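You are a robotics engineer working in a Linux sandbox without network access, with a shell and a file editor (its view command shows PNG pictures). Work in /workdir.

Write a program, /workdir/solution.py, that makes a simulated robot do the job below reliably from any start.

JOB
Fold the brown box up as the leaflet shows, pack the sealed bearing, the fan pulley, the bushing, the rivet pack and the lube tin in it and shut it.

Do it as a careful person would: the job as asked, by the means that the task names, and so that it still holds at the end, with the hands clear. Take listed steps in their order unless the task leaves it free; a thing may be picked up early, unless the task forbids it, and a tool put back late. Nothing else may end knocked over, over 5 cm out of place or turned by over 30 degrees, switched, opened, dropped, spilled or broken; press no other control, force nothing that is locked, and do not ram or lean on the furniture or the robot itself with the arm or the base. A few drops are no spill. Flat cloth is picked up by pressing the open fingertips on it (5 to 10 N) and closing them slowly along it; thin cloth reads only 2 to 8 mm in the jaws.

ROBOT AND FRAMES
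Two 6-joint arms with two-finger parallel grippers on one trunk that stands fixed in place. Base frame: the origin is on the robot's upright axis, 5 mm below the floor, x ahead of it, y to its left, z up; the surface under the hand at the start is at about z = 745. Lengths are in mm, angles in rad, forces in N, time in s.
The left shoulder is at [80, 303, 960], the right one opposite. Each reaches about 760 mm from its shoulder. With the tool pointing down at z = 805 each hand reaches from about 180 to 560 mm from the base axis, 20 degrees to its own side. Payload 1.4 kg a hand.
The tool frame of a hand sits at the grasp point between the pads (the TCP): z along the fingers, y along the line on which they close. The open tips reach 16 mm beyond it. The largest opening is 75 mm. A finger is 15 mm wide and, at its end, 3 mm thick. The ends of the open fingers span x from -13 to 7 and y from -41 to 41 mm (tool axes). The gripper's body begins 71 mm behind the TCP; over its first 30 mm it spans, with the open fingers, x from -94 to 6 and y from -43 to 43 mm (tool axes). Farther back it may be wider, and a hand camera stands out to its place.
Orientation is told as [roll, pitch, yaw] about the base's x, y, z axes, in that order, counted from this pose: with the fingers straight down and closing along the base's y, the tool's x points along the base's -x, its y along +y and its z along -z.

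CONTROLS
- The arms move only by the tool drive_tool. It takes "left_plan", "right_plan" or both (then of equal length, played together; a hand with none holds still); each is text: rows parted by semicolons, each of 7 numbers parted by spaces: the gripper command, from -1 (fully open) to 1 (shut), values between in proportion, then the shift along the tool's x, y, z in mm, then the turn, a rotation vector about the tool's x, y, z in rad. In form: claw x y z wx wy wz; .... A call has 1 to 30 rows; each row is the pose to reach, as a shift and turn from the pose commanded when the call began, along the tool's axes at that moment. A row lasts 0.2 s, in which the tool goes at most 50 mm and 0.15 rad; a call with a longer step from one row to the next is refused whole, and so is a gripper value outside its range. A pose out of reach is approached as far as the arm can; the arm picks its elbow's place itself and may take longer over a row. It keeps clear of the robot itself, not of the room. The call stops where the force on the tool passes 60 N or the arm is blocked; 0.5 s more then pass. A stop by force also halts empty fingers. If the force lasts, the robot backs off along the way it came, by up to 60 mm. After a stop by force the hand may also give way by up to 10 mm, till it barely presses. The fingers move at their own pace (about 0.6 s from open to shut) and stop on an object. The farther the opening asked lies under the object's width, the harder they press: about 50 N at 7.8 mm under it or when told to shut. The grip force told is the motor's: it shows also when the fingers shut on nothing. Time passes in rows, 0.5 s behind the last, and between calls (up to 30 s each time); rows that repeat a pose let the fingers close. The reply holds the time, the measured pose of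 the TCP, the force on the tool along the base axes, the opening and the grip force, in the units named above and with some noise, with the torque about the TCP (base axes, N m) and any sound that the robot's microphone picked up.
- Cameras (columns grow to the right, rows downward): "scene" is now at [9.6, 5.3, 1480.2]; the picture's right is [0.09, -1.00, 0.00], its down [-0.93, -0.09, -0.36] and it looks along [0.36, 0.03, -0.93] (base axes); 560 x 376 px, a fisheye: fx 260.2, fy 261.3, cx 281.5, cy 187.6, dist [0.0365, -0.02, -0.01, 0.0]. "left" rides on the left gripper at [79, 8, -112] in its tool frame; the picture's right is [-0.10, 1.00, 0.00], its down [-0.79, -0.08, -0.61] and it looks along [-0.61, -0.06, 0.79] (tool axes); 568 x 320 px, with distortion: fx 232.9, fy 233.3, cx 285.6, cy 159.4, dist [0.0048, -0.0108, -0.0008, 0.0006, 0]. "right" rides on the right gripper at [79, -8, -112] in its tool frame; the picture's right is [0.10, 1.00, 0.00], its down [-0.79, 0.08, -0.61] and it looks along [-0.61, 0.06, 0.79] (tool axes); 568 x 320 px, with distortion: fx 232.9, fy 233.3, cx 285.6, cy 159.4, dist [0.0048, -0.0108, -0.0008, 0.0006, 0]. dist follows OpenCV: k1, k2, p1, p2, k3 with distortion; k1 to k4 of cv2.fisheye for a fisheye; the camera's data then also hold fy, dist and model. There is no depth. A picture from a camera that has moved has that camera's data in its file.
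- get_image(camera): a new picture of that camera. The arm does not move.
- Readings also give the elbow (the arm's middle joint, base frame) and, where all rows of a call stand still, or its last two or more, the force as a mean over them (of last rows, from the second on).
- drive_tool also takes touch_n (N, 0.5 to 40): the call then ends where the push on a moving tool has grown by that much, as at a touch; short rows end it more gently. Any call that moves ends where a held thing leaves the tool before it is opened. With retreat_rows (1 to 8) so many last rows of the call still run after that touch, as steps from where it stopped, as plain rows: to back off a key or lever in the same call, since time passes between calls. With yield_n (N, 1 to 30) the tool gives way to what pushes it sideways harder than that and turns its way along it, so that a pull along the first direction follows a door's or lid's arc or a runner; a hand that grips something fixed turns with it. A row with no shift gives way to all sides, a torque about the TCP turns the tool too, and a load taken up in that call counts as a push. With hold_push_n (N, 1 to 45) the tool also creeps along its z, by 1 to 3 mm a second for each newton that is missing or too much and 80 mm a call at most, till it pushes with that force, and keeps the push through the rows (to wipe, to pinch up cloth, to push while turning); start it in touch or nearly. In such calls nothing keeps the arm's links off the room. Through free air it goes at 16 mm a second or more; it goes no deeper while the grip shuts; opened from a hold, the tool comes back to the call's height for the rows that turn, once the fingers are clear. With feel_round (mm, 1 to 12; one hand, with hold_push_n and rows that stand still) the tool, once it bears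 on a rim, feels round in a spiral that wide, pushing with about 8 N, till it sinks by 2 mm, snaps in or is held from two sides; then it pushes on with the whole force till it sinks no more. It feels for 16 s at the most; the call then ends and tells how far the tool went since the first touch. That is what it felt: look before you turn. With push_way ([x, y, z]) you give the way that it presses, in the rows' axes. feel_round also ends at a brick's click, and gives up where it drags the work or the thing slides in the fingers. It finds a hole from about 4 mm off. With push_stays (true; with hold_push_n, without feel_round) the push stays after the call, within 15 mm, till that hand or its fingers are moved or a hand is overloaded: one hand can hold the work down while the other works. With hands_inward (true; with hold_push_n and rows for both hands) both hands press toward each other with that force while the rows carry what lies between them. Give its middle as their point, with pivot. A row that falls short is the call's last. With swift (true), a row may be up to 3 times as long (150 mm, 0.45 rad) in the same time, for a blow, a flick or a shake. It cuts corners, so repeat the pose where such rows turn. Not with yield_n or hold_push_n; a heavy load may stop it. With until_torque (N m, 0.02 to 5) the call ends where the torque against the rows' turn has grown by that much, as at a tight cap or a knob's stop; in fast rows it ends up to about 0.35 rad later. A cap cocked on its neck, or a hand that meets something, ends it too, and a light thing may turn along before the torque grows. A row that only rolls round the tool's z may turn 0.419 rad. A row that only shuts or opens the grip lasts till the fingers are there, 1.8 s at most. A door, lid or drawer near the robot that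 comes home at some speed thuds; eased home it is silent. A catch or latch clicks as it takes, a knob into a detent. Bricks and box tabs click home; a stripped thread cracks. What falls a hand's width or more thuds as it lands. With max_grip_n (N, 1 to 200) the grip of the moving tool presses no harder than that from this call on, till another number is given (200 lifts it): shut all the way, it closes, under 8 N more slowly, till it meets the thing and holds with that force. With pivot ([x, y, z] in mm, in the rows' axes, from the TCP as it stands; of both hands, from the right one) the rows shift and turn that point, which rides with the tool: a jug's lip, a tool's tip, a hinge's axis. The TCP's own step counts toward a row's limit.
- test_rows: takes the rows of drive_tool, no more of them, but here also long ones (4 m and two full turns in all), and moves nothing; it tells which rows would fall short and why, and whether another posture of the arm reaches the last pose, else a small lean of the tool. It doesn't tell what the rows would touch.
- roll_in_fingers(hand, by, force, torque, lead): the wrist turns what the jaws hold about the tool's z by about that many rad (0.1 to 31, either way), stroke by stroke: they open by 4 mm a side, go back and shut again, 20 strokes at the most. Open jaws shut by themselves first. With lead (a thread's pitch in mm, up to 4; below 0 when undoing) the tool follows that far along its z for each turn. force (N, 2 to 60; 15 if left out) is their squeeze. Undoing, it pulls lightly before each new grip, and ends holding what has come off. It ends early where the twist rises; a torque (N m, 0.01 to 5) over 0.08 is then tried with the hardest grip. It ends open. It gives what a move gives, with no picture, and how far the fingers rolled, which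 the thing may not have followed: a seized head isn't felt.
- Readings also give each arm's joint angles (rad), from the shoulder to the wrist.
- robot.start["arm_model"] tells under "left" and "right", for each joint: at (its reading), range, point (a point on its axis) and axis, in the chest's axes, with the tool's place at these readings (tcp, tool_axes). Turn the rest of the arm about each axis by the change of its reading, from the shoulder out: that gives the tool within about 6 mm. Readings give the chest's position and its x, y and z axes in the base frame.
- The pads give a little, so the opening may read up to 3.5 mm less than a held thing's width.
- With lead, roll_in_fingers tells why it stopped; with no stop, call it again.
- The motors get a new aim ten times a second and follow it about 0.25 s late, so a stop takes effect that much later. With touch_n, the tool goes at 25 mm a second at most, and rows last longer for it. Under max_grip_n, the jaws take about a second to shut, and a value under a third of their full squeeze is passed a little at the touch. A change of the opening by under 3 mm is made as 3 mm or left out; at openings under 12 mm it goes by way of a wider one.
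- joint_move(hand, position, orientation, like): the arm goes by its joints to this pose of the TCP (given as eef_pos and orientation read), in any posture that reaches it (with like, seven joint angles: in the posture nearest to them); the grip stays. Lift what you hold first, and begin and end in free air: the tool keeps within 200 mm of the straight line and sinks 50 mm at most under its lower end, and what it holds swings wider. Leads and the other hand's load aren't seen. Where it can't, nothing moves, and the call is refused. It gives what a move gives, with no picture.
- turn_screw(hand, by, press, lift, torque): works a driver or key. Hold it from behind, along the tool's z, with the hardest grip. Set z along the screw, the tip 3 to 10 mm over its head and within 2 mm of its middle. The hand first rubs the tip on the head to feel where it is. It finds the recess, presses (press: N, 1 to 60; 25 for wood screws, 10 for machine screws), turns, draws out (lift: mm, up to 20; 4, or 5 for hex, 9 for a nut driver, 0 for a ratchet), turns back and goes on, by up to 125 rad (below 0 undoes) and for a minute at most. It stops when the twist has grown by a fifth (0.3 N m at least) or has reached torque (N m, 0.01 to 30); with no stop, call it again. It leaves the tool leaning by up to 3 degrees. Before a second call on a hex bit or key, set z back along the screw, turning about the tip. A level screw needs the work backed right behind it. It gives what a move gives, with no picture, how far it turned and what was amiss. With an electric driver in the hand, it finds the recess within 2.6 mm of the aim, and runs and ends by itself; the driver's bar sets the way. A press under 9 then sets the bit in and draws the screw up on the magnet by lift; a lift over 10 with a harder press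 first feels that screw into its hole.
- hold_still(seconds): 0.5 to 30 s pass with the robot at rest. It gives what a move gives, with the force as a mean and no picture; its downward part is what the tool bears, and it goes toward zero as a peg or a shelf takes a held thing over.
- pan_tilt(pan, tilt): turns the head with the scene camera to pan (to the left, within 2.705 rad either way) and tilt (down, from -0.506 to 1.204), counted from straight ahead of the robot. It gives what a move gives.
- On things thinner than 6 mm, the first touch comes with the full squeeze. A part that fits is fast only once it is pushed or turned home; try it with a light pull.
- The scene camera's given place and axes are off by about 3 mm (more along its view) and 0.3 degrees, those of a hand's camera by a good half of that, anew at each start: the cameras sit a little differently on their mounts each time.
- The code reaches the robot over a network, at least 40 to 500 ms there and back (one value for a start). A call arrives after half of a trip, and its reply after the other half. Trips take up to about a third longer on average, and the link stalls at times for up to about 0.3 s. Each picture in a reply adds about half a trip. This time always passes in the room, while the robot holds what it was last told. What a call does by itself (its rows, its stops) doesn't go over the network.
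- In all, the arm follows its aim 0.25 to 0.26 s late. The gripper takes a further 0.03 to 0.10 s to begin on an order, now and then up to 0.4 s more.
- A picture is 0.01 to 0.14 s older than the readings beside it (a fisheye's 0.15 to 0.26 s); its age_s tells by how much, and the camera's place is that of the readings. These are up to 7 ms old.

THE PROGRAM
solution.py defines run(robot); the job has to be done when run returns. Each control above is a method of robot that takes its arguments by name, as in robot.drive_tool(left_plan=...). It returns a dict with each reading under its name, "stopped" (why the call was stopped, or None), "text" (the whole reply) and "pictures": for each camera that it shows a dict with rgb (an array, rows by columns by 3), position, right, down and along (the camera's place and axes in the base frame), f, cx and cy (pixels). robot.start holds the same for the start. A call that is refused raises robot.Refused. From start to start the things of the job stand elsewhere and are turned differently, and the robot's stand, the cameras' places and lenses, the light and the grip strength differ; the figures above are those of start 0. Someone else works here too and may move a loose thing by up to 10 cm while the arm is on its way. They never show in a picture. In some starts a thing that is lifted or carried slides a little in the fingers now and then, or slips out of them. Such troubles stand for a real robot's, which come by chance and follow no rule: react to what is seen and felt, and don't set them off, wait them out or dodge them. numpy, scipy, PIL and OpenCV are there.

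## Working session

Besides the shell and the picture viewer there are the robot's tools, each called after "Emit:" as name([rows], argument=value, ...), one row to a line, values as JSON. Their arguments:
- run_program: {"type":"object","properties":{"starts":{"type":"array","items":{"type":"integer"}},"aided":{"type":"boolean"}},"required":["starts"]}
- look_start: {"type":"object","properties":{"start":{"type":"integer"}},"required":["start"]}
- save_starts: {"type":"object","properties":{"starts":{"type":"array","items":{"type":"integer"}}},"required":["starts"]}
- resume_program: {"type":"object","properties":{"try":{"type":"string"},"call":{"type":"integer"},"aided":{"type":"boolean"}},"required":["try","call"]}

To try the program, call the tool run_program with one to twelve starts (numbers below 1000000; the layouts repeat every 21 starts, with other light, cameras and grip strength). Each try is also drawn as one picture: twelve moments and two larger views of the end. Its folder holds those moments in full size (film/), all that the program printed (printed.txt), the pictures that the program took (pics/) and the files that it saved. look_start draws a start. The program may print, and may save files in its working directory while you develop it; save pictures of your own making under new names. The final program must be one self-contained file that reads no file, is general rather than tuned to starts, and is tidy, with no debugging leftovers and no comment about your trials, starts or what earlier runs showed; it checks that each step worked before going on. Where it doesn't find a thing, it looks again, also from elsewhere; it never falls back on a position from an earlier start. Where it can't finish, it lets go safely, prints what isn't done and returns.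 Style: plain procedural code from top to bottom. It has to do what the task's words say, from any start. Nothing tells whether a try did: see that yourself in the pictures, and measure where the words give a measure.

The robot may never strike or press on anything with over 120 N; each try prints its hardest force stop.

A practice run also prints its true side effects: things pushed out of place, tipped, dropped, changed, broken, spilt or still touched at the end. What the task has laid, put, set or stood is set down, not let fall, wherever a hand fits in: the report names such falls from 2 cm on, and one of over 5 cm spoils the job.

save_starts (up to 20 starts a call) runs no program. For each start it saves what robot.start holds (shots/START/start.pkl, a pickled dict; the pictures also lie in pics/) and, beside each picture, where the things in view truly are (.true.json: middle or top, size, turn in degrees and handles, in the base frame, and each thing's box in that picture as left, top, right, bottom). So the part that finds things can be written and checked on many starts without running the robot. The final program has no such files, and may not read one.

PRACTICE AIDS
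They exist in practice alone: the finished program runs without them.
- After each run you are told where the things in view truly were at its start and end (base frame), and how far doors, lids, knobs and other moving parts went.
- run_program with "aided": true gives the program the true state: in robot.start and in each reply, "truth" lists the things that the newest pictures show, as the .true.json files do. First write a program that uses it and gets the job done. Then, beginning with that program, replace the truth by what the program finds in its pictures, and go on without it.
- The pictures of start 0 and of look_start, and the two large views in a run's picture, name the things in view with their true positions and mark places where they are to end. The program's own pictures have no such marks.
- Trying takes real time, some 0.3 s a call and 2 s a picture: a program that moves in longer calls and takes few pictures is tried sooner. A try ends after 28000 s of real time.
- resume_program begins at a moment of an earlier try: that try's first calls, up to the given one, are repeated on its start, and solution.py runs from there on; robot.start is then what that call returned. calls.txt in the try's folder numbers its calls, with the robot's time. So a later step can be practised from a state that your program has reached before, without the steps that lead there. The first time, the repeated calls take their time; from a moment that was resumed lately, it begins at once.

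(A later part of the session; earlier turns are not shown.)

```bash
cd /workdir && cat src/i_work.py src/j_fold.py
```

```text
# ---------------------------------------------------------------- placing the box and the hands

HOLD_GAP = 60.0
GOOD_RATING = 2.6
PITCHES = np.arange(-20, 41, 10) * DEG


def holding(spots, press):
    """The task of pressing both fingertips on flat card, at one of these places in the box frame."""
    def keys(x, y, heading, pitch):
        point = place(box_point(x, y, CARD / 2), hand_axes(blend(EX, EY, heading), pitch),
                      fingertip(0, pitch), HOLD_GAP, -press * EZ)
        return [shifted(point, 70 * EZ), shifted(point, 0), point]

    options = [(*spot, heading, pitch) for spot, heading, pitch
               in product(spots, np.arange(0, 360, 30) * DEG, vec(-20, 15, 35) * DEG)]
    return options, keys, lambda x, y, *_: spots[x, y]


def swept_blocks(arm, points):
    return [ball for p, R, _, _ in points for ball in arm_blocks(arm, true_joints_for(arm, p, R))]


def plan_hands(task, helping, moving, parts):
    """The best rating, arm and options for a task and for the other hand's task that helps it."""
    best = 0, None, None, None
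    for rating, arm, option in ranked(*task, blocks=parts, touched=card_blocks(moving), count=5):
        if not helping:
            return rating, arm, option, None
        if best[0] > rating - 0.1:
            break
        keys = task[1](*option)
        guarded = [ball for p, R, gap, force in keys
                   for ball in guard_blocks(arm, true_joints_for(arm, p, R), gap, force)]
        blocks = parts + card_blocks(flat_panels()) + swept_blocks(arm, keys)
        for second, _, help_option in ranked(*helping, [other(arm)], blocks, guarded=guarded):
            both = max(min(rating, second) + 0.2 * (rating + second - 6), 0.01)
            if both > best[0]:
                best = both, arm, option, help_option
    return best


def pose_change(start, end):
    return np.concatenate([(end - start)[..., :2], wrap(end - start)[..., 2:]], -1)


def pose_distance(start, end):
    return norm(pose_change(start, end) * [1, 0.7, 170])


def card_on_way(poses, count):
    """Points of the card at so many stages of a slide to each of these poses."""
    stages = world.x[POSE] + np.linspace(0, pose_change(world.x[POSE], poses), count)
    origin, R = box_pose()
    points = (card_points(world.x, SLAB_POINTS[::4], SLAB_PANEL[::4]) - origin) @ R
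    return points @ turn(EZ, -stages[..., 2]) + (stages * [1, 1, 0] + origin * EZ)[..., None, :]


def reachable_poses():
    """The present pose and those that the box can be slid to, each with a cost."""
    poses = world.work_pose + vec(*product(range(-150, 121, 25), range(-320, 321, 40), np.arange(-50, 51, 10) * DEG))
    points = card_on_way(poses, 4)
    room = distance(points, fixed_blocks()).min(-1)
    overhang = (off_table(points[-1]) * (points[-1, ..., 2] < table_height() + 6)).max(-1)
    usable = (room.min(0) > np.minimum(room[0], 20) - 2) & (room[-1] > 20) & (overhang < 30)
    in_way = sum((norm(points[1:, usable] - world.parts[name].centre).min((0, 2)) < 52)
                 * (20 if name in world.unmovable else 0.1) for name in loose_parts())
    poses = np.vstack([world.x[POSE], poses[usable]])
    return poses, pose_distance(poses, world.work_pose) / 200 + np.r_[0, 0.2 + in_way + 0 * poses[1:, 0]]


def best_pose(tasks, rating_here):
    """Where the box had best be for one hand's task or for both hands' tasks."""
    poses, costs = reachable_poses()
    shapes = [(*stack([keys(*option) for option in options])[:2], vec(*[cost(*option) for option in options]))
              for options, keys, cost in tasks]

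    def in_reach(pose, arm, p, R, option_costs):
        change, origin = pose_change(poses[0], pose), box_pose()[0]
        turning = turn(EZ, change[2])
        ease = joint_ease(arm, true_joints_for(arm, (p - origin) @ turning.T + origin + change * [1, 1, 0],
                                               turning @ R))
        return ((2 + np.minimum(ease, 1) - option_costs) * (ease > 0)).max()

    hopes, best, best_value, trials = GOOD_RATING - costs, poses[0], -9, 0
    while trials < 30 and hopes.max() > best_value + 0.02:
        k = hopes.argmax()
        reach = vec(*[[in_reach(poses[k], arm, *shape) for arm in world.arms] for shape in shapes])
        bound = np.minimum(reach[0], reach[1:, ::-1].min(0, initial=3)).max()
        if bound > 0 and bound - costs[k] < hopes[k] - 0.01:
            hopes[k] = bound - costs[k]
            continue
        if bound > 0:
            world.x[POSE] = poses[k]
            rating, trials = min(rating_here(), GOOD_RATING), trials + 1
            world.x[POSE] = poses[0]
            if rating > 0 and rating - costs[k] > best_value:
                best, best_value = poses[k], rating - costs[k]
            hopes = np.minimum(hopes, max(rating, 1.5) + pose_distance(poses, poses[k]) / 60 - costs)
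        hopes[k] = -np.inf
    return best


def slide_box(pose):
    """Take the box to this x, y and yaw: by its floor while that is empty, or else by its front wall."""
    start, height = world.x[POSE], world.x[BOX][2]
    change = pose_change(start, pose)

    def at(option, share, press):
        x, y, heading, pitch = option
        now = start + share * change
        spot = vec(*now[:2], height) + turn(EZ, now[2]) @ vec(x, y, 30 if world.packed else CARD / 2)
        R = hand_axes(blend(EX, EY, now[2] + heading), pitch)
        if world.packed:
            return place(spot, R, fingertip(0, pitch), 0.0 if press else 36.0)
        return place(spot, R, fingertip(0, pitch), 75.0, -press * EZ)

    def keys(*option):
        return [shifted(at(option, 0, 0), 70 * EZ), at(option, 0, 9), at(option, 0.5, 9), at(option, 1, 9)]

    options = list(product((-30, 0, 30), [-88], vec(90, 270) * DEG, PITCHES) if world.packed else
                   product((-30, 0, 30), (-25, 0, 25), np.arange(0, 360, 30) * DEG, vec(-20, 10, 35) * DEG))
    arm, option = choose("slide the box", options, keys, lambda x, y, *_: np.hypot(x, y) / 200,
                         blocks=part_blocks(*world.packed), touched=card_blocks(FRONT))
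    travel(arm, keys(*option)[0])
    move(arm, at(option, 0, 0), at(option, 0, 9), step=12, hold=3, max_grip_n=25)
    move(arm, *[at(option, share, 9) for share in np.linspace(0, 1, 7)[1:]], step=8, hold=2)
    move_box(start + change)
    move(arm, at(option, 1, 0), hold=2)
    move(arm, shifted(arm.aim, 70 * EZ), step=12)
    leave(arm)


def place_box(tasks, rating_here):
    for _ in range(4):
        pose = best_pose(tasks, rating_here)
        if pose_distance(world.x[POSE], pose) < 8:
            break
        log("slide", pose * [1, 1, 1 / DEG])  # DEV
        if make_room([block(point, (0, 0, 0), pad=15) for point in card_on_way(pose, 4)[1:].reshape(-1, 3)]):
            slide_box(pose)


def take_places(what, task, helping=None, moving=()):
    """Place the box for a task, put the helping hand in its place and bring the other to its start."""
    place_box([task, helping] if helping else [task], lambda: plan_hands(task, helping, moving, [])[0])
    unhindered, arm, option, _ = plan_hands(task, helping, moving, [])
    plan = plan_hands(task, helping, moving, part_blocks())
    if plan[0] < min(unhindered, GOOD_RATING) - 0.2:
        make_room(swept_blocks(arm, task[1](*option)))
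        plan = plan_hands(task, helping, moving, part_blocks())
    rating, arm, option, help_option = plan
    if not rating:
        raise Failed("the arms have no room to " + what)
    log("plan", what, arm.hand[0], np.round(option, 1).tolist(), np.round(help_option or [], 1).tolist(), round(rating - 2, 2))  # DEV
    if helping:
        first, *others = helping[1](*help_option)
        travel(other(arm), first)
        move(other(arm), *others)
    travel(arm, task[1](*option)[0])
    look(arm)
    return arm, option


def work(arm, points, step=6.0, **options):
    """Follow a path while the holding hand leans against its sideways force."""
    path, holder = through(arm.aim, points, step), other(arm)
    p, R, gap, force = holder.aim
    leaning = [(p, R, gap, np.r_[-0.8 * point[3][:2], force[2:]]) for point in path]
    play_joints([track(arm, path), track(holder, leaning)], **options)
    arm.aim, holder.aim = path[-1], leaning[-1]


def bend(arm, points, stride=5):
    """Work along points a few at a time, and adjust their forces by how far the hand lags or leads."""
    effort, efforts = 1.0, []
    for first in range(0, len(points), stride):
        work(arm, [(p, R, gap, force * np.repeat((effort, 1), 3))
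                   for p, R, gap, force in points[first:first + stride]], 9)
        q = true_joints(arm)
        push = joint_loads(arm, q, arm.aim[3])[1]
        lag = push @ (true_joints_for(arm, *arm.aim[:2]) - q) / (push @ (push / STIFFNESS) + 0.02)
        efforts.append("%.1f %s" % (effort * (1 + lag), trs(world.last)))  # DEV
        effort = np.clip(effort * (1 + 0.7 * lag), 0.4, 1.8)
    log(" | ".join(efforts))  # DEV


def leave(arm):
    """Take both hands away from the box."""
    rest(arm)
    holder = other(arm)
    if not at_rest(holder):
        move(holder, shifted(holder.aim, 0), shifted(holder.aim, 70 * EZ), step=20)
        rest(holder)
    take_stock()


# ---------------------------------------------------------------- folding

CREASE_MOMENT = 1.05            # N mm for each mm of a crease that is being folded
SET = 0.59                      # the share of a fold that stays when it has been held for some seconds
PINCH_PRESS = 33.0


def crease_point(name, option, finger, spot, roll, gap, force=(0, 0)):
    """The jaws lie across a crease, with the tip of the outer (1) or inner (-1) finger at a spot.

    The spot and the force are counted outward and upward from the crease; the roll leans the hand inward.
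    """
    along, flip, pitch = option
    hinge, axis, outward, up = hinge_frame(name)
    R = turn(axis, roll) @ hand_axes(flip * outward, pitch)
    return place(hinge + along * axis + spot[0] * outward + spot[1] * up, R,
                 fingertip(finger * flip * gap / 2, pitch), gap, force[0] * outward + force[1] * up)


def crease_options(alongs, *more):
    return list(product(alongs, (1, -1), PITCHES, *more))


def crease_cost(along, flip, pitch, roll=-0.35):
    return abs(along) / 200 + abs(pitch - 0.2) / 2 + abs(roll + 0.35) / 2


def polar(radius, angle):
    return radius * vec(np.cos(angle), np.sin(angle))


def pinch_point(name, option, anchor, roll, gap, press=0.0, order=None):
    """The inner fingertip stands this far inside a crease, and the hand is rolled about it."""
    p, R, _, force = crease_point(name, option, -1, (-anchor, CARD / 2), roll, gap, (0, -press))
    return p, R, order or gap, force


def pinch_task(name, width, roll):
    def keys(*option):
        return [shifted(pinch_point(name, option, 67 - width, 15 * DEG, 75), 55 * EZ),
                pinch_point(name, option, 67 - width, 0, 75, PINCH_PRESS),
                pinch_point(name, option, 67 - width, roll, 65, PINCH_PRESS - 4),
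                pinch_point(name, option, 45, 28 * DEG, 25, PINCH_PRESS - 4)]

    return crease_options((-25, 0, 25)), keys, crease_cost


def pinch(arm, name, option, width, start, angle, roll):
    """One stroke toward an angle: one fingertip pins the card while the other carries the panel's edge over.

    Returns the angle that the stroke should have reached.
    """
    anchor = min(67 - width * np.cos(start), 48)
    drop = np.clip(7 - width * np.sin(start), -2, 3.2)

    def at(*arguments):
        return pinch_point(name, option, anchor, *arguments)

    rolls = np.linspace(0, roll, 8)[1:]
    slants = np.arcsin(np.minimum(np.sin(start) + anchor / width * np.sin(rolls), 0.995))
    gaps = anchor * np.cos(rolls) + width * np.cos(slants)
    least = anchor * np.cos(roll) + max(width * np.cos(angle - roll), 2) + 1
    tilt = -drop / 75
    move(arm, shifted(at(0, 75), 45 * EZ), shifted(at(tilt, 75), 8 * EZ), step=10, free=True)
    move(arm, *[at(tilt, 75, press) for press in (0, 4, PINCH_PRESS)], step=3)
    for _ in range(3):
        short = drop + 75 * option[1] * tool_pose(arm)[1][2, 1]
        if short < 1.4 or drop < 0:
            break
        log("short %.1f" % short)  # DEV
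        tilt -= (short - 0.6) / 75
        move(arm, at(tilt, 75, PINCH_PRESS))
    first = grip(arm, 40, 18 if start < 15 * DEG else 11)
    move(arm, *[at(now, gap, PINCH_PRESS, max(gap - 14, least)) for now, gap in zip(rolls, gaps)], step=8)
    if anchor > 37 and angle > roll + np.pi / 2:
        gap = (anchor * np.sin(angle) + CARD / 2 * (1 + np.cos(angle))) / np.sin(angle - roll)
        move(arm, at(roll, gap, PINCH_PRESS, gap - 2), step=3, hold=2, max_grip_n=25)
        reached = angle
    else:
        reached = min(roll + slants[-1], angle)
    call("hold_still", seconds=8 if reached == angle else 2)
    show(arm, "pinch %.0f %s want %.0f" % (anchor, [first, arm.read_gap], reached / DEG), fingertip(-option[1] * arm.read_gap / 2, option[2]))  # DEV
    move(arm, at(roll - 3 * DEG, 75, 20), at(roll - 11 * DEG, 75, 3), shifted(at(15 * DEG, 75), 6 * EZ), step=5)
    move(arm, shifted(at(15 * DEG, 75), 55 * EZ), free=True)
    return reached


def fold_panel(name, angle):
    """Fold a panel to an angle, stroke by stroke."""
    width = PANELS[name].width * world.x[SIZE]
    arm, option = take_places("fold the " + name, pinch_task(name, width, 31 * DEG))
    for _ in range(6):
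        reached = pinch(arm, name, option, width, angle_of(name), angle, 31 * DEG)
        expect(name, reached * (SET if reached == angle else 0.53))
        look(arm)
        if reached == angle:
            break
    leave(arm)


def lift_inner_wall():
    arm, option = take_places("lift the inner wall", pinch_task("wall top", 53, 42 * DEG))
    expect("inner wall", 0.5 * pinch(arm, "wall top", option, 53, front_angles()[1], 75 * DEG, 42 * DEG))
    look(arm)
    leave(arm)


EAR_SPOTS = {(x, y): 0.2 * (y < 0) for x in (-50, 0, 50) for y in (-155, 200, 280)}


def fold_ear(name, angle):
    """Take an ear loosely between the jaws from above and twist it round its crease, with its side wall upright."""
    side = PANELS[name].parent
    start, first_side = angle_of(name), angle_of(side)

    def at(option, now, gap=8.0, side_angle=np.pi / 2):
        flip, lean, heading = option
        hinge, axis, outward, inward = hinge_frame(name, with_angles({side: side_angle}))
        along = blend(outward, inward, now)
        R = turn(blend(EX, EY, heading), lean) @ hand_axes(flip * unit(cross(along, EZ)))
        return place(hinge + 37 * along, R, vec(-8, 0, 16), gap + 20 * abs(R[:, 1] @ axis))

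    def keys(*option):
        first = at(option, start, 30, first_side)
        return [shifted(first, 55 * EZ), first] + [at(option, now) for now in np.linspace(start, angle, 4)[1:]]

    options = list(product((1, -1), vec(0, 7, 14, 20) * DEG, np.arange(-150, -29, 30) * DEG))
    arm, option = take_places("fold the " + name, (options, keys, lambda _, lean, __: 2 * lean),
                              holding(EAR_SPOTS, 18), [name])
    move(arm, keys(*option)[1], at(option, start), step=10, hold=1, free=True, max_grip_n=40)
    work(arm, [at(option, now) for now in np.linspace(start, angle, 19)], 14)
    show(arm, "ear", vec(-8, 0, 16))  # DEV
    call("hold_still", seconds=7)
    stays = SET * (angle - 5 * DEG)
    work(arm, [at(option, now, gap) for now, gap in np.linspace((angle, 8), (stays, 36), 8)[1:]], 16)
    move(arm, shifted(arm.aim, 40 * EZ), shifted(arm.aim, 60 * EZ, 75))
    expect(name, stays)
    expect(side, 79 * DEG, 5 * DEG)
    look(arm)
    leave(arm)


def crease_path(name, option, finger, steps):
    return [crease_point(name, option, finger, spot, roll * DEG, gap, force) for spot, roll, gap, force in steps]


def front_angles():
    wall, top, inner = (world.x[crease(name)] for name in FRONT)
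    return wall, top + inner


FLOOR_SPOTS = {(x, y): abs(x) / 200 for x in (-30, 0, 30) for y in (25, 50)}


def raise_front():
    """Take the lifted inner wall between the pads and carry it up till the front wall stands."""
    wall, hem = front_angles()

    def at(option, wall, gap=0.0, pull=0.0):
        slope = 48 * DEG + wall / 2
        return crease_point("front wall", option, 1, polar(55, wall) + polar(27, slope), slope - np.pi / 2, gap,
                            polar(pull, wall + np.pi / 2))

    def under(option, away):
        slope = max(wall + hem, 50 * DEG)
        edge = polar(55, wall) + polar(46, wall + hem) - (0, CARD / 2)
        spot = edge - polar(min((edge[1] - 1) / np.sin(slope), 22), slope) + away
        return crease_point("front wall", option, 1, spot, slope - np.pi / 2, 36)

    def keys(*option):
        return [under(option, (35, 45)), under(option, (2, 0)), at(option, 60 * DEG, 40),
                at(option, 90 * DEG)]

    arm, option = take_places("raise the front wall", (crease_options((-25, 0, 25)), keys, crease_cost),
                              holding(FLOOR_SPOTS, 25), FRONT)
    move(arm, under(option, (24, 1)), step=10, free=True)
    move(arm, under(option, (1, 0)), step=5)
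    show(arm, "under", fingertip(option[1] * 18, option[2]))  # DEV
    work(arm, between(arm.aim, at(option, wall), 8), max_grip_n=30, hold=2)
    show(arm, "clamp %s" % arm.read_gap, fingertip(0, option[2]))  # DEV
    bend(arm, [at(option, now, pull=3.5) for now in np.linspace(wall + 0.1, 90 * DEG, 15)])
    call("hold_still", seconds=7)
    work(arm, [at(option, now * DEG) for now in (80, 70, 60)], 12)
    grip(arm, 40, 30)
    move(arm, shifted(arm.aim, 45 * EZ, 75))
    expect("front wall", 48 * DEG)
    expect("inner wall", hem)
    look(arm)
    leave(arm)


def roll_hem():
    """Push the inner wall over the ears with one fingertip, the other finger outside, and squeeze it home."""
    first_wall, first_hem = front_angles()

    def at(option, wall, hem, effort=1.0, away=(0, 0)):
        spot = polar(55, wall) + polar(35, wall + hem) + polar(CARD / 2, wall + hem - np.pi / 2) + away
        roll = np.interp(hem / DEG, (80, 140), (-25, 0)) * DEG
        gap = max((55 * np.cos(wall) + 5 - spot[0]) / np.cos(roll), 38 if hem < np.pi / 2 else 0)
        force = effort * polar(np.interp(wall + hem, (100 * DEG, 170 * DEG), (1.5, 6)),
                               min(wall + hem + 10 * DEG, np.pi) + np.pi / 2)
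        return crease_point("front wall", option, -1, spot, roll, gap, force)

    def keys(*option):
        return [at(option, first_wall, first_hem, 0, (15, 40)), at(option, first_wall, first_hem, 0, (15, 0)),
                at(option, np.pi / 2, np.pi / 2), at(option, np.pi / 2, 150 * DEG)]

    arm, option = take_places("roll the inner wall over", (crease_options((-15, 0, 15)), keys, crease_cost),
                              holding(FLOOR_SPOTS, 25), FRONT)
    move(arm, keys(*option)[1], step=10, free=True, max_grip_n=25)
    states = [(wall, hem, effort) for wall, hem, effort
              in np.linspace((first_wall, first_hem, 0.5), (80 * DEG, 55 * DEG, 1), 8)] \
        + [(83 * DEG, hem, 1.2) for hem in np.linspace(60 * DEG, 120 * DEG, 12)]
    work(arm, [at(option, *state) for state in states], 9)
    work(arm, crease_path("front wall", option, -1, [(spot, -8, 34, (2, -12)) for spot in ((-32, 36), (-22, 22))]),
         2, hold=3)
    show(arm, "down %s" % arm.read_gap, fingertip(-option[1] * arm.read_gap / 2, option[2]))  # DEV
    work(arm, crease_path("front wall", option, 1, [((1.5, 20), -3, 0, (0, -10))]), 3, max_grip_n=200, hold=5)
    show(arm, "squeeze %s" % arm.read_gap, fingertip(-option[1] * arm.read_gap / 2, option[2]))  # DEV
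    clicks = world.clicks
    for roll in (20, 24, 28):
        if world.clicks - clicks >= 2:
            break
        work(arm, crease_path("front wall", option, 0, [((-3.5, 20), 0, 17, (0, 0)), ((-3.5, 28), -3, 17, (0, 4))]),
             3, hold=2)
        grip(arm, 0, 35)
        p, R, gap, force = crease_point("front wall", option, 0, (-2, 27), roll * DEG, 0, (0, -12))
        work(arm, [(p, R, gap, force - np.r_[0, 0, 0, 55 * option[1] * EY])], 3, hold=10)
        show(arm, "roll %s" % arm.read_gap, fingertip(-option[1] * arm.read_gap / 2, option[2]))  # DEV
    call("hold_still", seconds=4)
    work(arm, [shifted(arm.aim, 0, 40)] + crease_path("front wall", option, 0, [((-3.5, 28), 0, 40, (0, 0))]), 4)
    move(arm, shifted(arm.aim, 65 * EZ, 75))
    for name in FRONT + ["left side", "right side", "left front ear", "right front ear"]:
        expect(name, np.pi / 2, DEG)
    look(arm)
    leave(arm)


def lid_angles():
    return vec(world.x[crease("back wall")], world.x[crease("lid")])


def lid_ridge(wall, lid):
    """Where the flap's crease is, counted from the back wall's crease."""
    return polar(48, wall) + polar(173, wall + lid)


TRAY_SPOTS = {(x, y): abs(x) / 200 for x in (-30, 0, 30) for y in (-40, -20, 0, 30)}


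def lift_lid():
    """Lift the lid by its upright flap, so that a finger gets under it."""
    flap, top = world.x[crease("flap")], 70 * DEG

    def at(option, slope, gap):
        roll = max(slope + flap - 92 * DEG, -40 * DEG)
        spot = lid_ridge(0.8 * slope, 0.2 * slope) + polar(18, slope + flap) + polar(min(gap / 2, 9), roll)
        return crease_point("back wall", option, 1, spot, roll, gap)

    def keys(*option):
        first = at(option, 0, 30)
        return [shifted(first, -55 * first[1][:, 2]), first, at(option, top, 0)]

    arm, option = take_places("lift the lid", (crease_options((-25, 0, 25)), keys, crease_cost),
                              holding(TRAY_SPOTS, 15), LID)
    move(arm, at(option, 0, 30), step=10, free=True)
    grip(arm, 0, 20)
    work(arm, [at(option, now, 0) for now in np.linspace(0, top, 10)], 15)
    call("hold_still", seconds=7)
    work(arm, [at(option, now, 0) for now in np.linspace(top, 0.35 * top, 6)], 15)
    grip(arm, 40, 20)
    move(arm, shifted(arm.aim, -50 * arm.aim[1][:, 2], 75))
    expect("back wall", 26 * DEG)
    expect("lid", 0, 3 * DEG)
    look(arm)
    leave(arm)


def lid_push(option, angles, away=0.0, force=(0, 0), gap=0.0):
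    """A fingertip lies against the lid's outer face near the flap; the other one takes over as the lid sinks."""
    along, twist, pitch = option
    hinge, axis, outward, up = hinge_frame("back wall")
    slope = np.sum(angles)
    lean = np.interp(slope / DEG, (20, 90), (36, 25)) * DEG
    spot = lid_ridge(*angles) - polar(26, max(slope, np.pi / 2 - lean)) + polar(CARD / 2 + away, slope - np.pi / 2)
    R = turn(axis, -lean - 17 * DEG * abs(np.sin(twist))) @ turn(outward, pitch) @ turn(EZ, twist) @ hand_axes(-axis)
    first, second = (vec(6 * np.cos(twist), side * np.sign(twist) * gap / 2, 16) for side in (1, -1))
    normal = blend(outward, up, slope - np.pi / 2)
    sunk = max(normal @ R @ (first - second), 0)
    tip = hinge + along * axis + spot[0] * outward + max(spot[1], 14) * up + sunk * normal
    return tip - R @ first, R, gap, np.r_[force[0] * outward + force[1] * up, second if sunk else first]


LID_OPTIONS = list(product((-20, 0, 20), vec(-90, -60, -30, 0, 30, 60, 90) * DEG, vec(-25, -12, 0, 12, 25) * DEG))


def lid_cost(along, _, pitch):
    return abs(along) / 100 + abs(pitch) / 2


def raise_back():
    """Push the lid up from behind till the back wall stands, and keep it there to set the creases."""
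    start, end = np.minimum(lid_angles(), vec(20, 0) * DEG), vec(90, 25) * DEG

    def keys(*option):
        first = lid_push(option, start, 12)
        return [shifted(first, 45 * hinge_frame("back wall")[2] + 15 * EZ), first,
                lid_push(option, end / 2), lid_push(option, end)]

    arm, option = take_places("raise the back wall", (LID_OPTIONS, keys, lid_cost), holding(TRAY_SPOTS, 15), LID)
    move(arm, keys(*option)[1], step=10, free=True)
    work(arm, [lid_push(option, now) for now in np.r_[np.linspace(start, (end[0], 15 * DEG), 14), [end]]], 14)
    call("hold_still", seconds=9)
    work(arm, [lid_push(option, now) for now in np.linspace(end, 0.4 * end, 8)], 25)
    move(arm, shifted(arm.aim, 60 * hinge_frame("back wall")[2]))
    expect("back wall", 48 * DEG)
    expect("lid", 11 * DEG, 4 * DEG)
    leave(arm)


def straddle(option, slope, ahead, depth, force=(0, 0), gap=58.0, finger=1, slid=0.0):
    """The inner fingertip lies on the sloping lid; the outer one is this far ahead of its end and under its face."""
    tilt = np.arcsin(depth / gap)
    spot = (slid - 183, 48) + polar(173 + ahead, slope * DEG) + polar(CARD / 2 - depth, slope * DEG + np.pi / 2)
    if finger < 0:
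        spot = spot - polar(gap, slope * DEG - tilt)
    return crease_point("front wall", option, finger, spot, slope * DEG - tilt, gap, force)


def front_stop(option, away=0.0, height=30.0):
    """The shut fingers stand against the outside of the front wall."""
    return crease_point("front wall", option, 0, (5 + away, height), -38 * DEG, 0.0)


def back_stop(option, away=0.0, force=(0, 0), height=27.0):
    """The shut fingers lean against the top of the back wall."""
    hinge, axis, outward, up = hinge_frame("back wall")
    R = turn(axis, -7 * DEG) @ turn(outward, option[2]) @ hand_axes(-np.sign(option[1]) * outward)
    return place(hinge + (10 + away) * outward + (height + 20) * up, R, vec(-6, 0, -4), 0.0,
                 force[0] * outward + force[1] * up)


OVER = vec(90, 45) * DEG


def swing_keys(*option):
    first = lid_push(option, np.minimum(lid_angles(), vec(45, 8) * DEG), 20, gap=55)
    return [shifted(first, 45 * hinge_frame("back wall")[2]), first, lid_push(option, OVER, gap=55),
            lid_push(option, vec(90, 62) * DEG, gap=55), back_stop(option, 0, (-9, -5))]


def tuck_keys(*option):
    return [front_stop(option, 30, 70), front_stop(option), straddle(option, 42, 32, 24),
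            straddle(option, 12, -10, 30, (-8, -2)), straddle(option, 0, 12, -8, (0, -14), 75, -1)]


SWING = [option for option in LID_OPTIONS if abs(option[1]) > 1], swing_keys, lid_cost
TUCK = crease_options([0]), tuck_keys, crease_cost


def plan_shutting(parts):
    """The rating, arm and option for the hand in front of the box, and those for the hand behind it."""
    return [(ranked(*task, [arm], parts, card_blocks(LID)) or [(0, arm, None)])[0]
            for task, arm in ((TUCK, world.front_arm), (SWING, other(world.front_arm)))]


def place_for_shutting():
    place_box([TUCK, SWING], lambda: min(plan[0] for plan in plan_shutting([])))


def shut_lid():
    """Swing the lid over, bend its flap in behind the front wall and press it home."""
    def both(front_points, back_points, rows):
        paths = [[point for a, b in zip([arm.aim] + points, points) for point in between(a, b, rows)]
                 for arm, points in ((front, front_points), (back, back_points))]
        play_joints([track(front, paths[0]), track(back, paths[1])])
        front.aim, back.aim = front_points[-1], back_points[-1]
        show(front, "f", fingertip(grasp[1] * front.read_gap / 2, grasp[2])); show(back, " b", back.aim[3][3:]); take_view(front)  # DEV

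    place_for_shutting()
    (_, front, grasp), (_, back, option) = plan_shutting(part_blocks())
    if not (grasp and option):
        raise Failed("the arms have no room to shut the lid")
    log("plan shut", np.round(grasp, 1), np.round(option, 1))  # DEV
    start = np.minimum(lid_angles(), vec(45, 8) * DEG)
    travel(front, front_stop(grasp, 30, 70))
    move(front, front_stop(grasp), max_grip_n=40)
    travel(back, swing_keys(*option)[0])
    look(back)
    move(back, swing_keys(*option)[1], step=10, free=True)
    move(back, *[lid_push(option, now, gap=55) for now in np.linspace(start, OVER, 8)[1:]],
         lid_push(option, vec(90, 62) * DEG, 0, (0, -2), 55), step=14)
    expect("back wall", 85 * DEG, 3 * DEG)
    expect("lid", 62 * DEG)
    look(back)
    move(front, front_stop(grasp, 30), front_stop(grasp, 35, 150), straddle(grasp, 42, 32, 30), step=20)
    move(front, straddle(grasp, 21, 32, 24, (0, -1), finger=-1), step=8)
    show(front, "on", fingertip(grasp[1] * 29, grasp[2]))  # DEV
    move(back, shifted(back.aim, 25 * EZ + 20 * hinge_frame("back wall")[2]), back_stop(option, 40, height=80),
         back_stop(option, 25), step=15)
    expect("lid", 72 * DEG)
    look(front)
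    both([front.aim], [back_stop(option, -3, (-2, -1))], 5)
    both([straddle(grasp, 21, 14, 25, (-2, -2), slid=6), straddle(grasp, 21, -10, 30, (-8, -3), slid=12)],
         [back_stop(option, -6, (-4, -3)), back_stop(option, -12, (-10, -5))], 5)
    both([straddle(grasp, 11, -10, 30, (-8, -3), slid=14)], [back_stop(option, -14, (-10, -5))], 5)
    both([straddle(grasp, 7, -2, 18, (-7, -8), 62, slid=14), straddle(grasp, 0, 12, -8, (0, -14), 75, -1, slid=14)],
         [back_stop(option, -14, (-9, -5)), back_stop(option, -14, (-4, -5))], 5)
    call("hold_still", seconds=8)
    both([shifted(front.aim, 0), shifted(front.aim, 50 * EZ)], [back.aim, back.aim], 5)
    move(back, back_stop(option, -14), back_stop(option, 30), back_stop(option, 40, height=80), step=6)
    for name in LID[:2]:
        expect(name, np.pi / 2)
    expect("flap", 85 * DEG)
    leave(back)
```

```bash
cd /workdir && cat src/g_look.py dev.py exp.py solution.py ed.py
```

```text
# ---------------------------------------------------------------- looking

def hand_axes(closing, pitch=0.0, down=-EZ):
    """Tool axes with the jaws along a direction and the body leaning toward the camera's side."""
    z = blend(down, -cross(closing, down), pitch)
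    return np.stack([cross(closing, z), closing + 0 * z, z], -1)


def everything_but(arm, *parts):
    return fixed_blocks() + card_blocks() + part_blocks(*parts) + [table_block()] + arm_blocks(other(arm))


def viewpoints(arm, targets, low, high, room):
    """Postures in free air near some points, with the share of these that the hand camera sees."""
    random = np.random.default_rng(1)
    count = 1500
    p = random.choice(targets, count) + random.uniform([-90, -90, low], [90, 90, high], (count, 3))
    R = rot(random.uniform(-0.6, 0.6, (count, 3)) * [1, 1, 0]) \
        @ hand_axes(blend(EY, -EX, random.uniform(-2.2, 2.2, count)), np.full(count, 0.25))
    q = true_joints_for(arm, p, R)
    good = np.nonzero(joint_margin(arm, q) > 0.15)[0]
    good = good[clearance(arm, q[good], 75.0, everything_but(arm)) > room]
    local = ((targets - p[good, None]) @ R[good] - arm.camera[0]) @ arm.camera[1]
    seen = (sample(arm.blind, lens(arm.optics, local), 1) == 0) & (local[..., 2] > 0.5 * norm(local))
    return q[good], seen.mean(1)


def calibrate(arm, count=8):
    """Find an arm's errors from views of the flat blank in postures as unlike as can be."""
    rim = (np.abs(EDGE_POINTS[:, 0]) > 130) | (np.abs(EDGE_POINTS[:, 1] - 80) > 270)
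    targets = card_points(world.x, EDGE_POINTS[rim][::4], EDGE_PANEL[rim][::4])
    views, visited = [], []
    while len(views) < count:
        if len(visited) > 2 * count:
            raise Failed("the %s camera does not show the blank" % arm.hand)
        q, seen = viewpoints(arm, targets, 50, 170, 35 if len(views) > 1 else 75)
        if not len(q):
            break
        novelty = np.min([norm((q - before) * [2, 2, 1.5, 1, 1, 0.6]) for before in visited] or [1], 0)
        visited.append(q[np.argmax(novelty * np.minimum(seen, 0.4 if len(views) > 1 else 1))])
        travel_joints(arm, visited[-1], 75.0)
        view = take_view(arm)
        if fit_view(view):
            views.append(view)
    rest(arm)
    return views


def calibrate_arms():
    before = world.spread.copy()
    scene = take_view()
    fit_view(scene)
    taken = [calibrate(arm) for arm in world.arms]
    world.spread = before
    fit_view(scene)
    for views in filter(None, taken):
        fit_fingertips(views)
        log("cal", [round(fit_view(view), 2) for view in views])  # DEV


# ---------------------------------------------------------------- following the box

def slab_points():
    """Points round both faces of each panel: place, step to the next point, panel number."""
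    found = []
    for item, face in product(PANELS.values(), (-1.2, 1.2)):
        for a, b in zip(item.outline, np.roll(item.outline, -1, 0)):
            count = int(norm(b - a) / 16) + 1
            found += [np.r_[a + k / count * (b - a) + face * EZ, (b - a) / count, item.index] for k in range(count)]
    found = np.array(found)
    return found[:, :3], found[:, 3:6], found[:, 6].astype(int)


SLAB_POINTS, SLAB_STEPS, SLAB_PANEL = slab_points()


def add_evidence(view):
    """Give a view its votes for and against card, and its brightness gradient."""
    usable = view.hidden + covered(view, part_blocks()) == 0
    votes, light = card_votes(view.warmth), cv2.GaussianBlur(np.log(view.colour.sum(-1) + 40), (0, 0), 0.7)
    view.zoom, view.pose = 1 if view.arm else 2, camera_pose(view, world.x)
    view.votes = cv2.resize(np.where(view.over_table, votes, np.minimum(votes, 0)) * usable, None,
                            fx=view.zoom, fy=view.zoom)
    view.gradient = np.dstack(np.gradient(light)[::-1]) * usable[..., None]
    return view


def silhouette(view, points):
    """The pixels of a view's votes that the card covers."""
    local = (points - view.pose[0]) @ view.pose[1]
    ahead = local[:, 2] > 0.1 * norm(local)
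    pixels = np.int32(16 * (view.zoom * (lens(view.picture, local[ahead]) + 0.5) - 0.5))
    mask = np.zeros(view.votes.shape, np.uint8)
    for corners in filter(len, np.split(pixels, np.nonzero(np.diff(SLAB_PANEL[ahead]))[0] + 1)):
        cv2.fillConvexPoly(mask, cv2.convexHull(corners), 1, shift=4)
    return mask


def support(views, states, names=()):
    """How well the views bear out each state, by the card's silhouette and by these panels' free edges."""
    points, scores = card_points(states, SLAB_POINTS, SLAB_PANEL), np.zeros(len(states))
    for view, k in product(views, range(len(states))):
        mask = silhouette(view, points[k])
        scores[k] += cv2.mean(view.votes, mask)[0] * cv2.countNonZero(mask)
    for item in (PANELS[name] for name in names):
        free = (SLAB_PANEL == item.index) & ((SLAB_POINTS + SLAB_STEPS / 2 - item.hinge) @ item.outward > 1)
        ends = card_points(states, (SLAB_POINTS + SLAB_STEPS)[free], SLAB_PANEL[free])
        for view in views:
            a, b = project(view, points[:, free], view.pose), project(view, ends, view.pose)
            slope = dot(sample(view.gradient, np.linspace(a, b, 5)[1:]), unit(b - a)[..., ::-1] * [1, -1])
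            strength = np.minimum(np.abs(slope) / 0.08, 1).mean(0) - 0.15 * (slope != 0).mean(0)
            scores += 2 * dot(strength, np.minimum(norm(b - a), 30))
    return scores


def fit_box(views):
    """Find the box's place and its doubtful angles; returns how well its outline then fits."""
    doubts, expected = world.doubts, world.x.copy()
    creases, spreads = [crease(name) for name in doubts], vec(*doubts.values())
    steps = np.eye(len(world.x))[POSE + creases] \
        * np.r_[1, 1, 0.4 * DEG, np.full(len(creases), DEG)][:, None]

    def improve(changes):
        states = world.x + np.vstack([0 * world.x, changes])
        surprise = np.log1p(((states - expected)[:, creases] / spreads) ** 2).sum(1)
        best = np.argmax(support(views, states, doubts) - 50 * surprise - 3 * norm((states - expected)[:, BOX]))
        world.x = states[best]
        return best > 0

    def descend(moves, sizes):
        for size in sizes:
            while improve(size * np.vstack([moves, -moves])):
                pass

    descend(steps[:3], (12, 4, 1.5))
    for step, index, spread in zip(steps[3:], creases, spreads):
        changes = np.arange(-12 * spread, 12 * spread, 2.5 * DEG)
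        improve(np.outer(changes[np.abs(world.x[index] + changes - 55 * DEG) < 65 * DEG] / DEG, step))
    descend(np.vstack([steps, np.diff(steps[3:], axis=0)]), (4, 1.5, 0.6))
    found, world.x[POSE] = world.x[POSE], expected[POSE]
    move_box(found)
    world.doubts, agreeing, count = {}, 0, 1
    for view in views:
        mask = silhouette(view, card_points(world.x, SLAB_POINTS, SLAB_PANEL))
        votes = (view.votes * (2.0 * mask - 1))[cv2.morphologyEx(mask, cv2.MORPH_GRADIENT, np.ones((13, 13))) > 0]
        agreeing, count = agreeing + votes.sum(), count + np.abs(votes).sum()
    return agreeing / count


def look(arm=None):
    """Bring the box's state up to date, with the head and one hand or with all three cameras."""
    views = [add_evidence(take_view(camera)) for camera in [None] + ([arm] if arm else world.arms)]
    quality = fit_box(views)
    if quality < 0.7:
        log("POOR %.2f" % quality)  # DEV
        world.doubts = dict.fromkeys(list(PANELS)[1:], 7 * DEG)
        quality = fit_box(views)
    compare(quality)  # DEV
    if quality < 0.5:
        raise Failed("the box does not look as it should")
    return views


def loose_parts():
    return [name for name in PARTS if name not in world.packed]


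def search_parts():
    """Look for the missing parts with the head, then with the hands where it does not see the table."""
    spots = level_grid(vec(450, 0, table_height()), vec(360, 800), 40).reshape(-1, 3)
    spots = unseen = spots[off_table(spots) < 1]
    for arm in [None] + 4 * world.arms:
        if len(world.parts) == len(PARTS):
            return
        if arm:
            unseen = unseen if len(unseen) > 20 else spots
            near = unseen[norm(unseen - arm.shoulder) < np.minimum(norm(unseen - other(arm).shoulder) + 50, 780)]
            q, seen = viewpoints(arm, near, 130, 260, 40) if len(near) else ([], [])
            if len(q):
                travel_joints(arm, q[seen.argmax()], 75.0)
        view = take_view(arm)
        scan_table(view, [name for name in PARTS if name not in world.parts])
        origin, R = camera_pose(view, world.x)
        unseen = unseen[(sample(view.hidden, project(view, unseen), 1) > 0) | (unit(unseen - origin) @ R[:, 2] < 0.5)]
        if arm:
            rest(arm)
    if len(world.parts) < len(PARTS):
        raise Failed("not found: " + ", ".join(name for name in PARTS if name not in world.parts))


def survey():
    """Find the blank, the table, the leaflet, the arms' errors and the parts."""
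    for arm in world.arms:
        take_control(arm)
    for arm in world.arms:
        rest(arm)
    for pan in (-0.1, 0.5, -0.7):
        call("pan_tilt", pan=pan, tilt=1.08)
        views = []
        for arm in world.arms:
            travel_joints(arm, REST_JOINTS + [0.9, 0, 0, 0, 0, 0])
            views.append(take_view())
            rest(arm)
        if find_blank(*room_map(views)):
            break
    else:
        raise Failed("not found: the flat box")
    find_furniture(*room_map(views))
    lid_side = np.sign(np.cos(world.x[POSE][2]))
    world.front_arm = world.arms[int(lid_side > 0)]
    world.work_pose = vec(435, -120 * lid_side, (90 - 93 * lid_side) * DEG)
    calibrate_arms()
    find_furniture(*room_map(views))
    search_parts()


import glob,os,pickle
D=os.path.dirname(os.path.abspath(__file__))
for f in sorted(glob.glob(D+'/src/*.py')): exec(compile(open(f).read(),f,'exec'))
np.set_printoptions(suppress=True,precision=1,linewidth=200)
SH={'left side':'Ls','right side':'Rs','left front ear':'Lfe','right front ear':'Rfe','left back ear':'Lbe','right back ear':'Rbe','front wall':'F','wall top':'T','inner wall':'I','back wall':'B','lid':'Lid','lid flap':'Fl','left lid wing':'Lw','right lid wing':'Rw'}
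MY={v:k.replace('lid flap','flap').replace('lid wing','wing') for k,v in SH.items()}
def tr(r):
    o={}
    for t in r.get('truth',[]):
        if 'now' in t and t['name'][10:] in SH: o[SH[t['name'][10:]]]=t['now']
        if t['name']=='brown box': o['box']=(*t['centre'],t['yaw'],t['tilt'])
    return o
_seen={}
def trs(r,all=False):
    o=[]
    for k,v in sorted(tr(r).items()):
        v=tuple(int(a) for a in v) if k=='box' else round(v)
        if all or np.abs(np.subtract(_seen.get(k,0),v)).max()>(2 if k=='box' else 1): o.append(f'{k}={v}'.replace(' ','')); _seen[k]=v
    return ' '.join(o)
LOGF=None
def out(*a):
    t=' '.join(' '.join(str(v).split()).replace('[ ','[').replace(', ',',') for v in a)
    if LOGF: LOGF.write(t+'\n'); LOGF.flush()
    else: print(t)
log=lambda *a:out(*[np.array(v) if isinstance(v,list) and v and isinstance(v[0],np.floating) else v for v in a])
def show(a,tag='',t=vec(7,0,16)):
    p,R=tool_pose(a); c,Rb=box_pose()
    I=lambda v:','.join('%d'%round(x) for x in v)
    out(' ',tag,'tip',I(Rb.T@(p+R@t-c)),'F',I(Rb.T@np.array(world.last.get(a.hand+'_contact_force',[0,0,0]))),trs(world.last))
import zlib
def dump(): return zlib.compress(pickle.dumps({k:v for k,v in vars(world).items() if k not in('robot','last')}),1)
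def undump(b): vars(world).update(pickle.loads(zlib.decompress(b) if b[0]==0x78 else b))
def checkpoint(what):
    if LOGF: open(f'ck_{world.robot.n}.pkl','wb').write(dump())
    out('##',world.robot.n,what,'t%d'%world.robot.t)
def restore(rb,run,n):
    undump(open(glob.glob(f'{D}/runs/{run}*/ck_{n}.pkl')[0],'rb').read()); world.robot=rb; rb.n=n
def snapshot(): return {'world':dump()}
def overlay(view,k=2):
    im=cv2.resize(view.picture['rgb'][...,::-1],None,fx=k,fy=k,interpolation=cv2.INTER_CUBIC)
    cs,_=cv2.findContours(cv2.resize(np.uint8(view.hidden>0),None,fx=k,fy=k),cv2.RETR_LIST,cv2.CHAIN_APPROX_NONE); cv2.drawContours(im,cs,-1,(255,0,255),1)
    e=getattr(view,'edges',None) or visible_edges(view,world.x,camera_pose(view,world.x)); off=getattr(view,'offset',np.zeros(len(e.panel)))
    for p,o,b in zip(e.pixels,off,e.beyond):
        cv2.circle(im,tuple(np.int32(((p+.5)*k-.5)*16)),12,(0,255,0) if abs(o)<1.2 else (0,0,255) if np.isfinite(o) else (255,255,0) if b>=0 else (0,255,255),-1,cv2.LINE_AA,4)
    return im[::-1,::-1].copy() if view.arm else im
def sheet(ims,n=2,f='v/a.png'):
    h=max(i.shape[0] for i in ims); w=max(i.shape[1] for i in ims); ims=[np.pad(i,((0,h-i.shape[0]),(0,w-i.shape[1]),(0,0))) for i in ims]
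    while len(ims)%n: ims.append(ims[0]*0)
    cv2.imwrite(f,np.vstack([np.hstack(ims[i:i+n]) for i in range(0,len(ims),n)]))
def why(task,arms=None,blocks=(),touched=None):
    keys=stack([task[1](*o) for o in task[0]]); p,R,gap,force=keys
    touched=(card_blocks() if touched is None else touched)+[table_block()]
    for a in arms or world.arms:
        q=true_joints_for(a,p,R); m=joint_margin(a,q); c=clearance(a,q,gap,fixed_blocks()+list(blocks),touched)
        k=np.argmax(np.minimum(m.min(1)/.2,c.min(1)/20)); print(a.hand,np.round(task[0][k],2).tolist(),'jm',m[k].round(2).tolist(),'cl',c[k].round())

TRUE={}; THINGS={}; FRESH={}; world.clicks=0
def note_truth(r):
    t=tr(r); TRUE.update(t); THINGS.update({t['name']:t for t in r.get('truth',[])})
    if r.get('pictures'): FRESH.update(t)
    else: FRESH.clear()
def part_error(p): return 'err %s'%(p.centre[:2]-THINGS[p.name]['centre'][:2]).round() if p.name in THINGS else ''
_est={}
def compare(q):
    o=[]
    for k,n in MY.items():
        g=round(world.x[crease(n)]/DEG); t=round(FRESH[k]) if k in FRESH else None; g0,t0=_est.get(k,(0,0))
        if abs(g-g0)>2 or t is not None and abs(t-t0)>3: o.append(f'{k}{g}'+(f'({t})' if t is not None and abs(t-g)>2 else '')); _est[k]=g,t0 if t is None else t
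    p=world.x[POSE]*[1,1,1/DEG]
    if np.abs(p-_est.get('p',0)).max()>4: o.append('@%d,%d,%d'%tuple(p.round())); _est['p']=p
    if 'box' in FRESH:
        v=FRESH['box']; e=np.r_[world.x[BOX][:3]-v[:3],wrap(world.x[BOX][3]-v[3]*DEG)/DEG]
        if np.abs(e-_est.get('e',99)).max()>3.5: o.append('err%d,%d,%d,%d'%tuple(e.round())); _est['e']=e
    if o or q<.8: out(' L%d'%world.robot.n,'%.2f'%q,*o)
def state(run,n):
    """offline: the world as it was at the last picture up to call n"""
    import rec
    L=rec.load(glob.glob(D+'/runs/'+run+'*')[0])
    undump([x[3] for x in L[1:] if 'world' in x[3] and x[3]['n']<=n][-1]['world']); return L
def patch():
    """older pickles lack the furniture"""
    if hasattr(world,'furniture'):
        old=bool(world.furniture); del world.furniture; R=turn(EZ,0.03)
        world.table=block((540,0,table_height()),(360,620,.1),R) if old else block((600,0,table_height()),(300,500,.1))
        foot=vec(650,30,table_height()); world.walls=[]; world.table_warmth=-.1
        world.leaflet=[block(foot + R @ vec(87, 0, 125), (153, 222, 3), R @ turn(EY, -55 * DEG)),block(foot + R @ vec(140, 0, 50), (70, 215, 50), R)]*old
        for a in world.arms: a.table_warmth=-.1
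def plan_view(tag='',extra=()):
    k=.26; im=np.full((270,380,3),255,np.uint8); P=lambda p:np.int32(np.stack([190-k*p[...,1],265-k*p[...,0]],-1)*16)
    def rect(b,c,t=1): cv2.polylines(im,[P(b[:3]+(vec((1,1,0),(1,-1,0),(-1,-1,0),(-1,1,0))*b[3:6])@b[7:].reshape(3,3).T)],True,c,t,cv2.LINE_AA,4)
    rect(world.table,(200,120,0)); rect(PLINTH,(0,0,0)); [rect(b,(120,120,120)) for b in world.leaflet[:1]]
    for a in world.arms: cv2.circle(im,tuple(P(a.shoulder)),int(480*k*16),(200,255,200),1,cv2.LINE_AA,4)
    for x,c in [(world.x,(40,100,180))]+[(e,(0,170,0)) for e in extra]:
        for n,it in PANELS.items(): cv2.polylines(im,[P(np.array([panel_point(n,p,x) for p in it.outline]))],True,c,1,cv2.LINE_AA,4)
    for n,p in world.parts.items(): cv2.circle(im,tuple(P(p.centre)),int(p.size[0]/2*k*16),{'s':(130,130,130),'f':(0,0,0),'b':(0,180,220),'r':(0,0,255),'l':(255,0,0)}[n[0]],-1,cv2.LINE_AA,4)
    cv2.putText(im,str(tag),(3,14),0,.5,(0,0,0)); im[0]=im[:,0]=0
    return im
import dev
from dev import *
def run(rb):
    dev.run(rb); checkpoint('end')
import sys,traceback
sys.path.insert(0,'/workdir')
import rec, exp, dev
def run(robot):
    dev.LOGF=open('log.txt','w')
    try: exp.run(rec.Rec(robot))
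    except Exception as e:
        t=('EXC',repr(e),[f'{f.name}:{f.lineno}' for f in traceback.extract_tb(e.__traceback__)[1:]]); print(*t); dev.out(*t)
def sub(f,*pairs):
    import glob
    f=f if '.' in f else glob.glob('/workdir/src/'+f+'*.py')[0]
    s=open(f).read()
    for a,b in zip(pairs[::2],pairs[1::2]):
        assert a in s,(f,a); s=s.replace(a,b)
    open(f,'w').write(s)
def cut(f,a,b,new):
    """replace from a up to (not including) b"""
    import glob
    f=f if '.' in f else glob.glob('/workdir/src/'+f+'*.py')[0]
    s=open(f).read(); i=s.index(a); j=s.index(b,i+1) if b else len(s)
    open(f,'w').write(s[:i]+new+s[j:])
```

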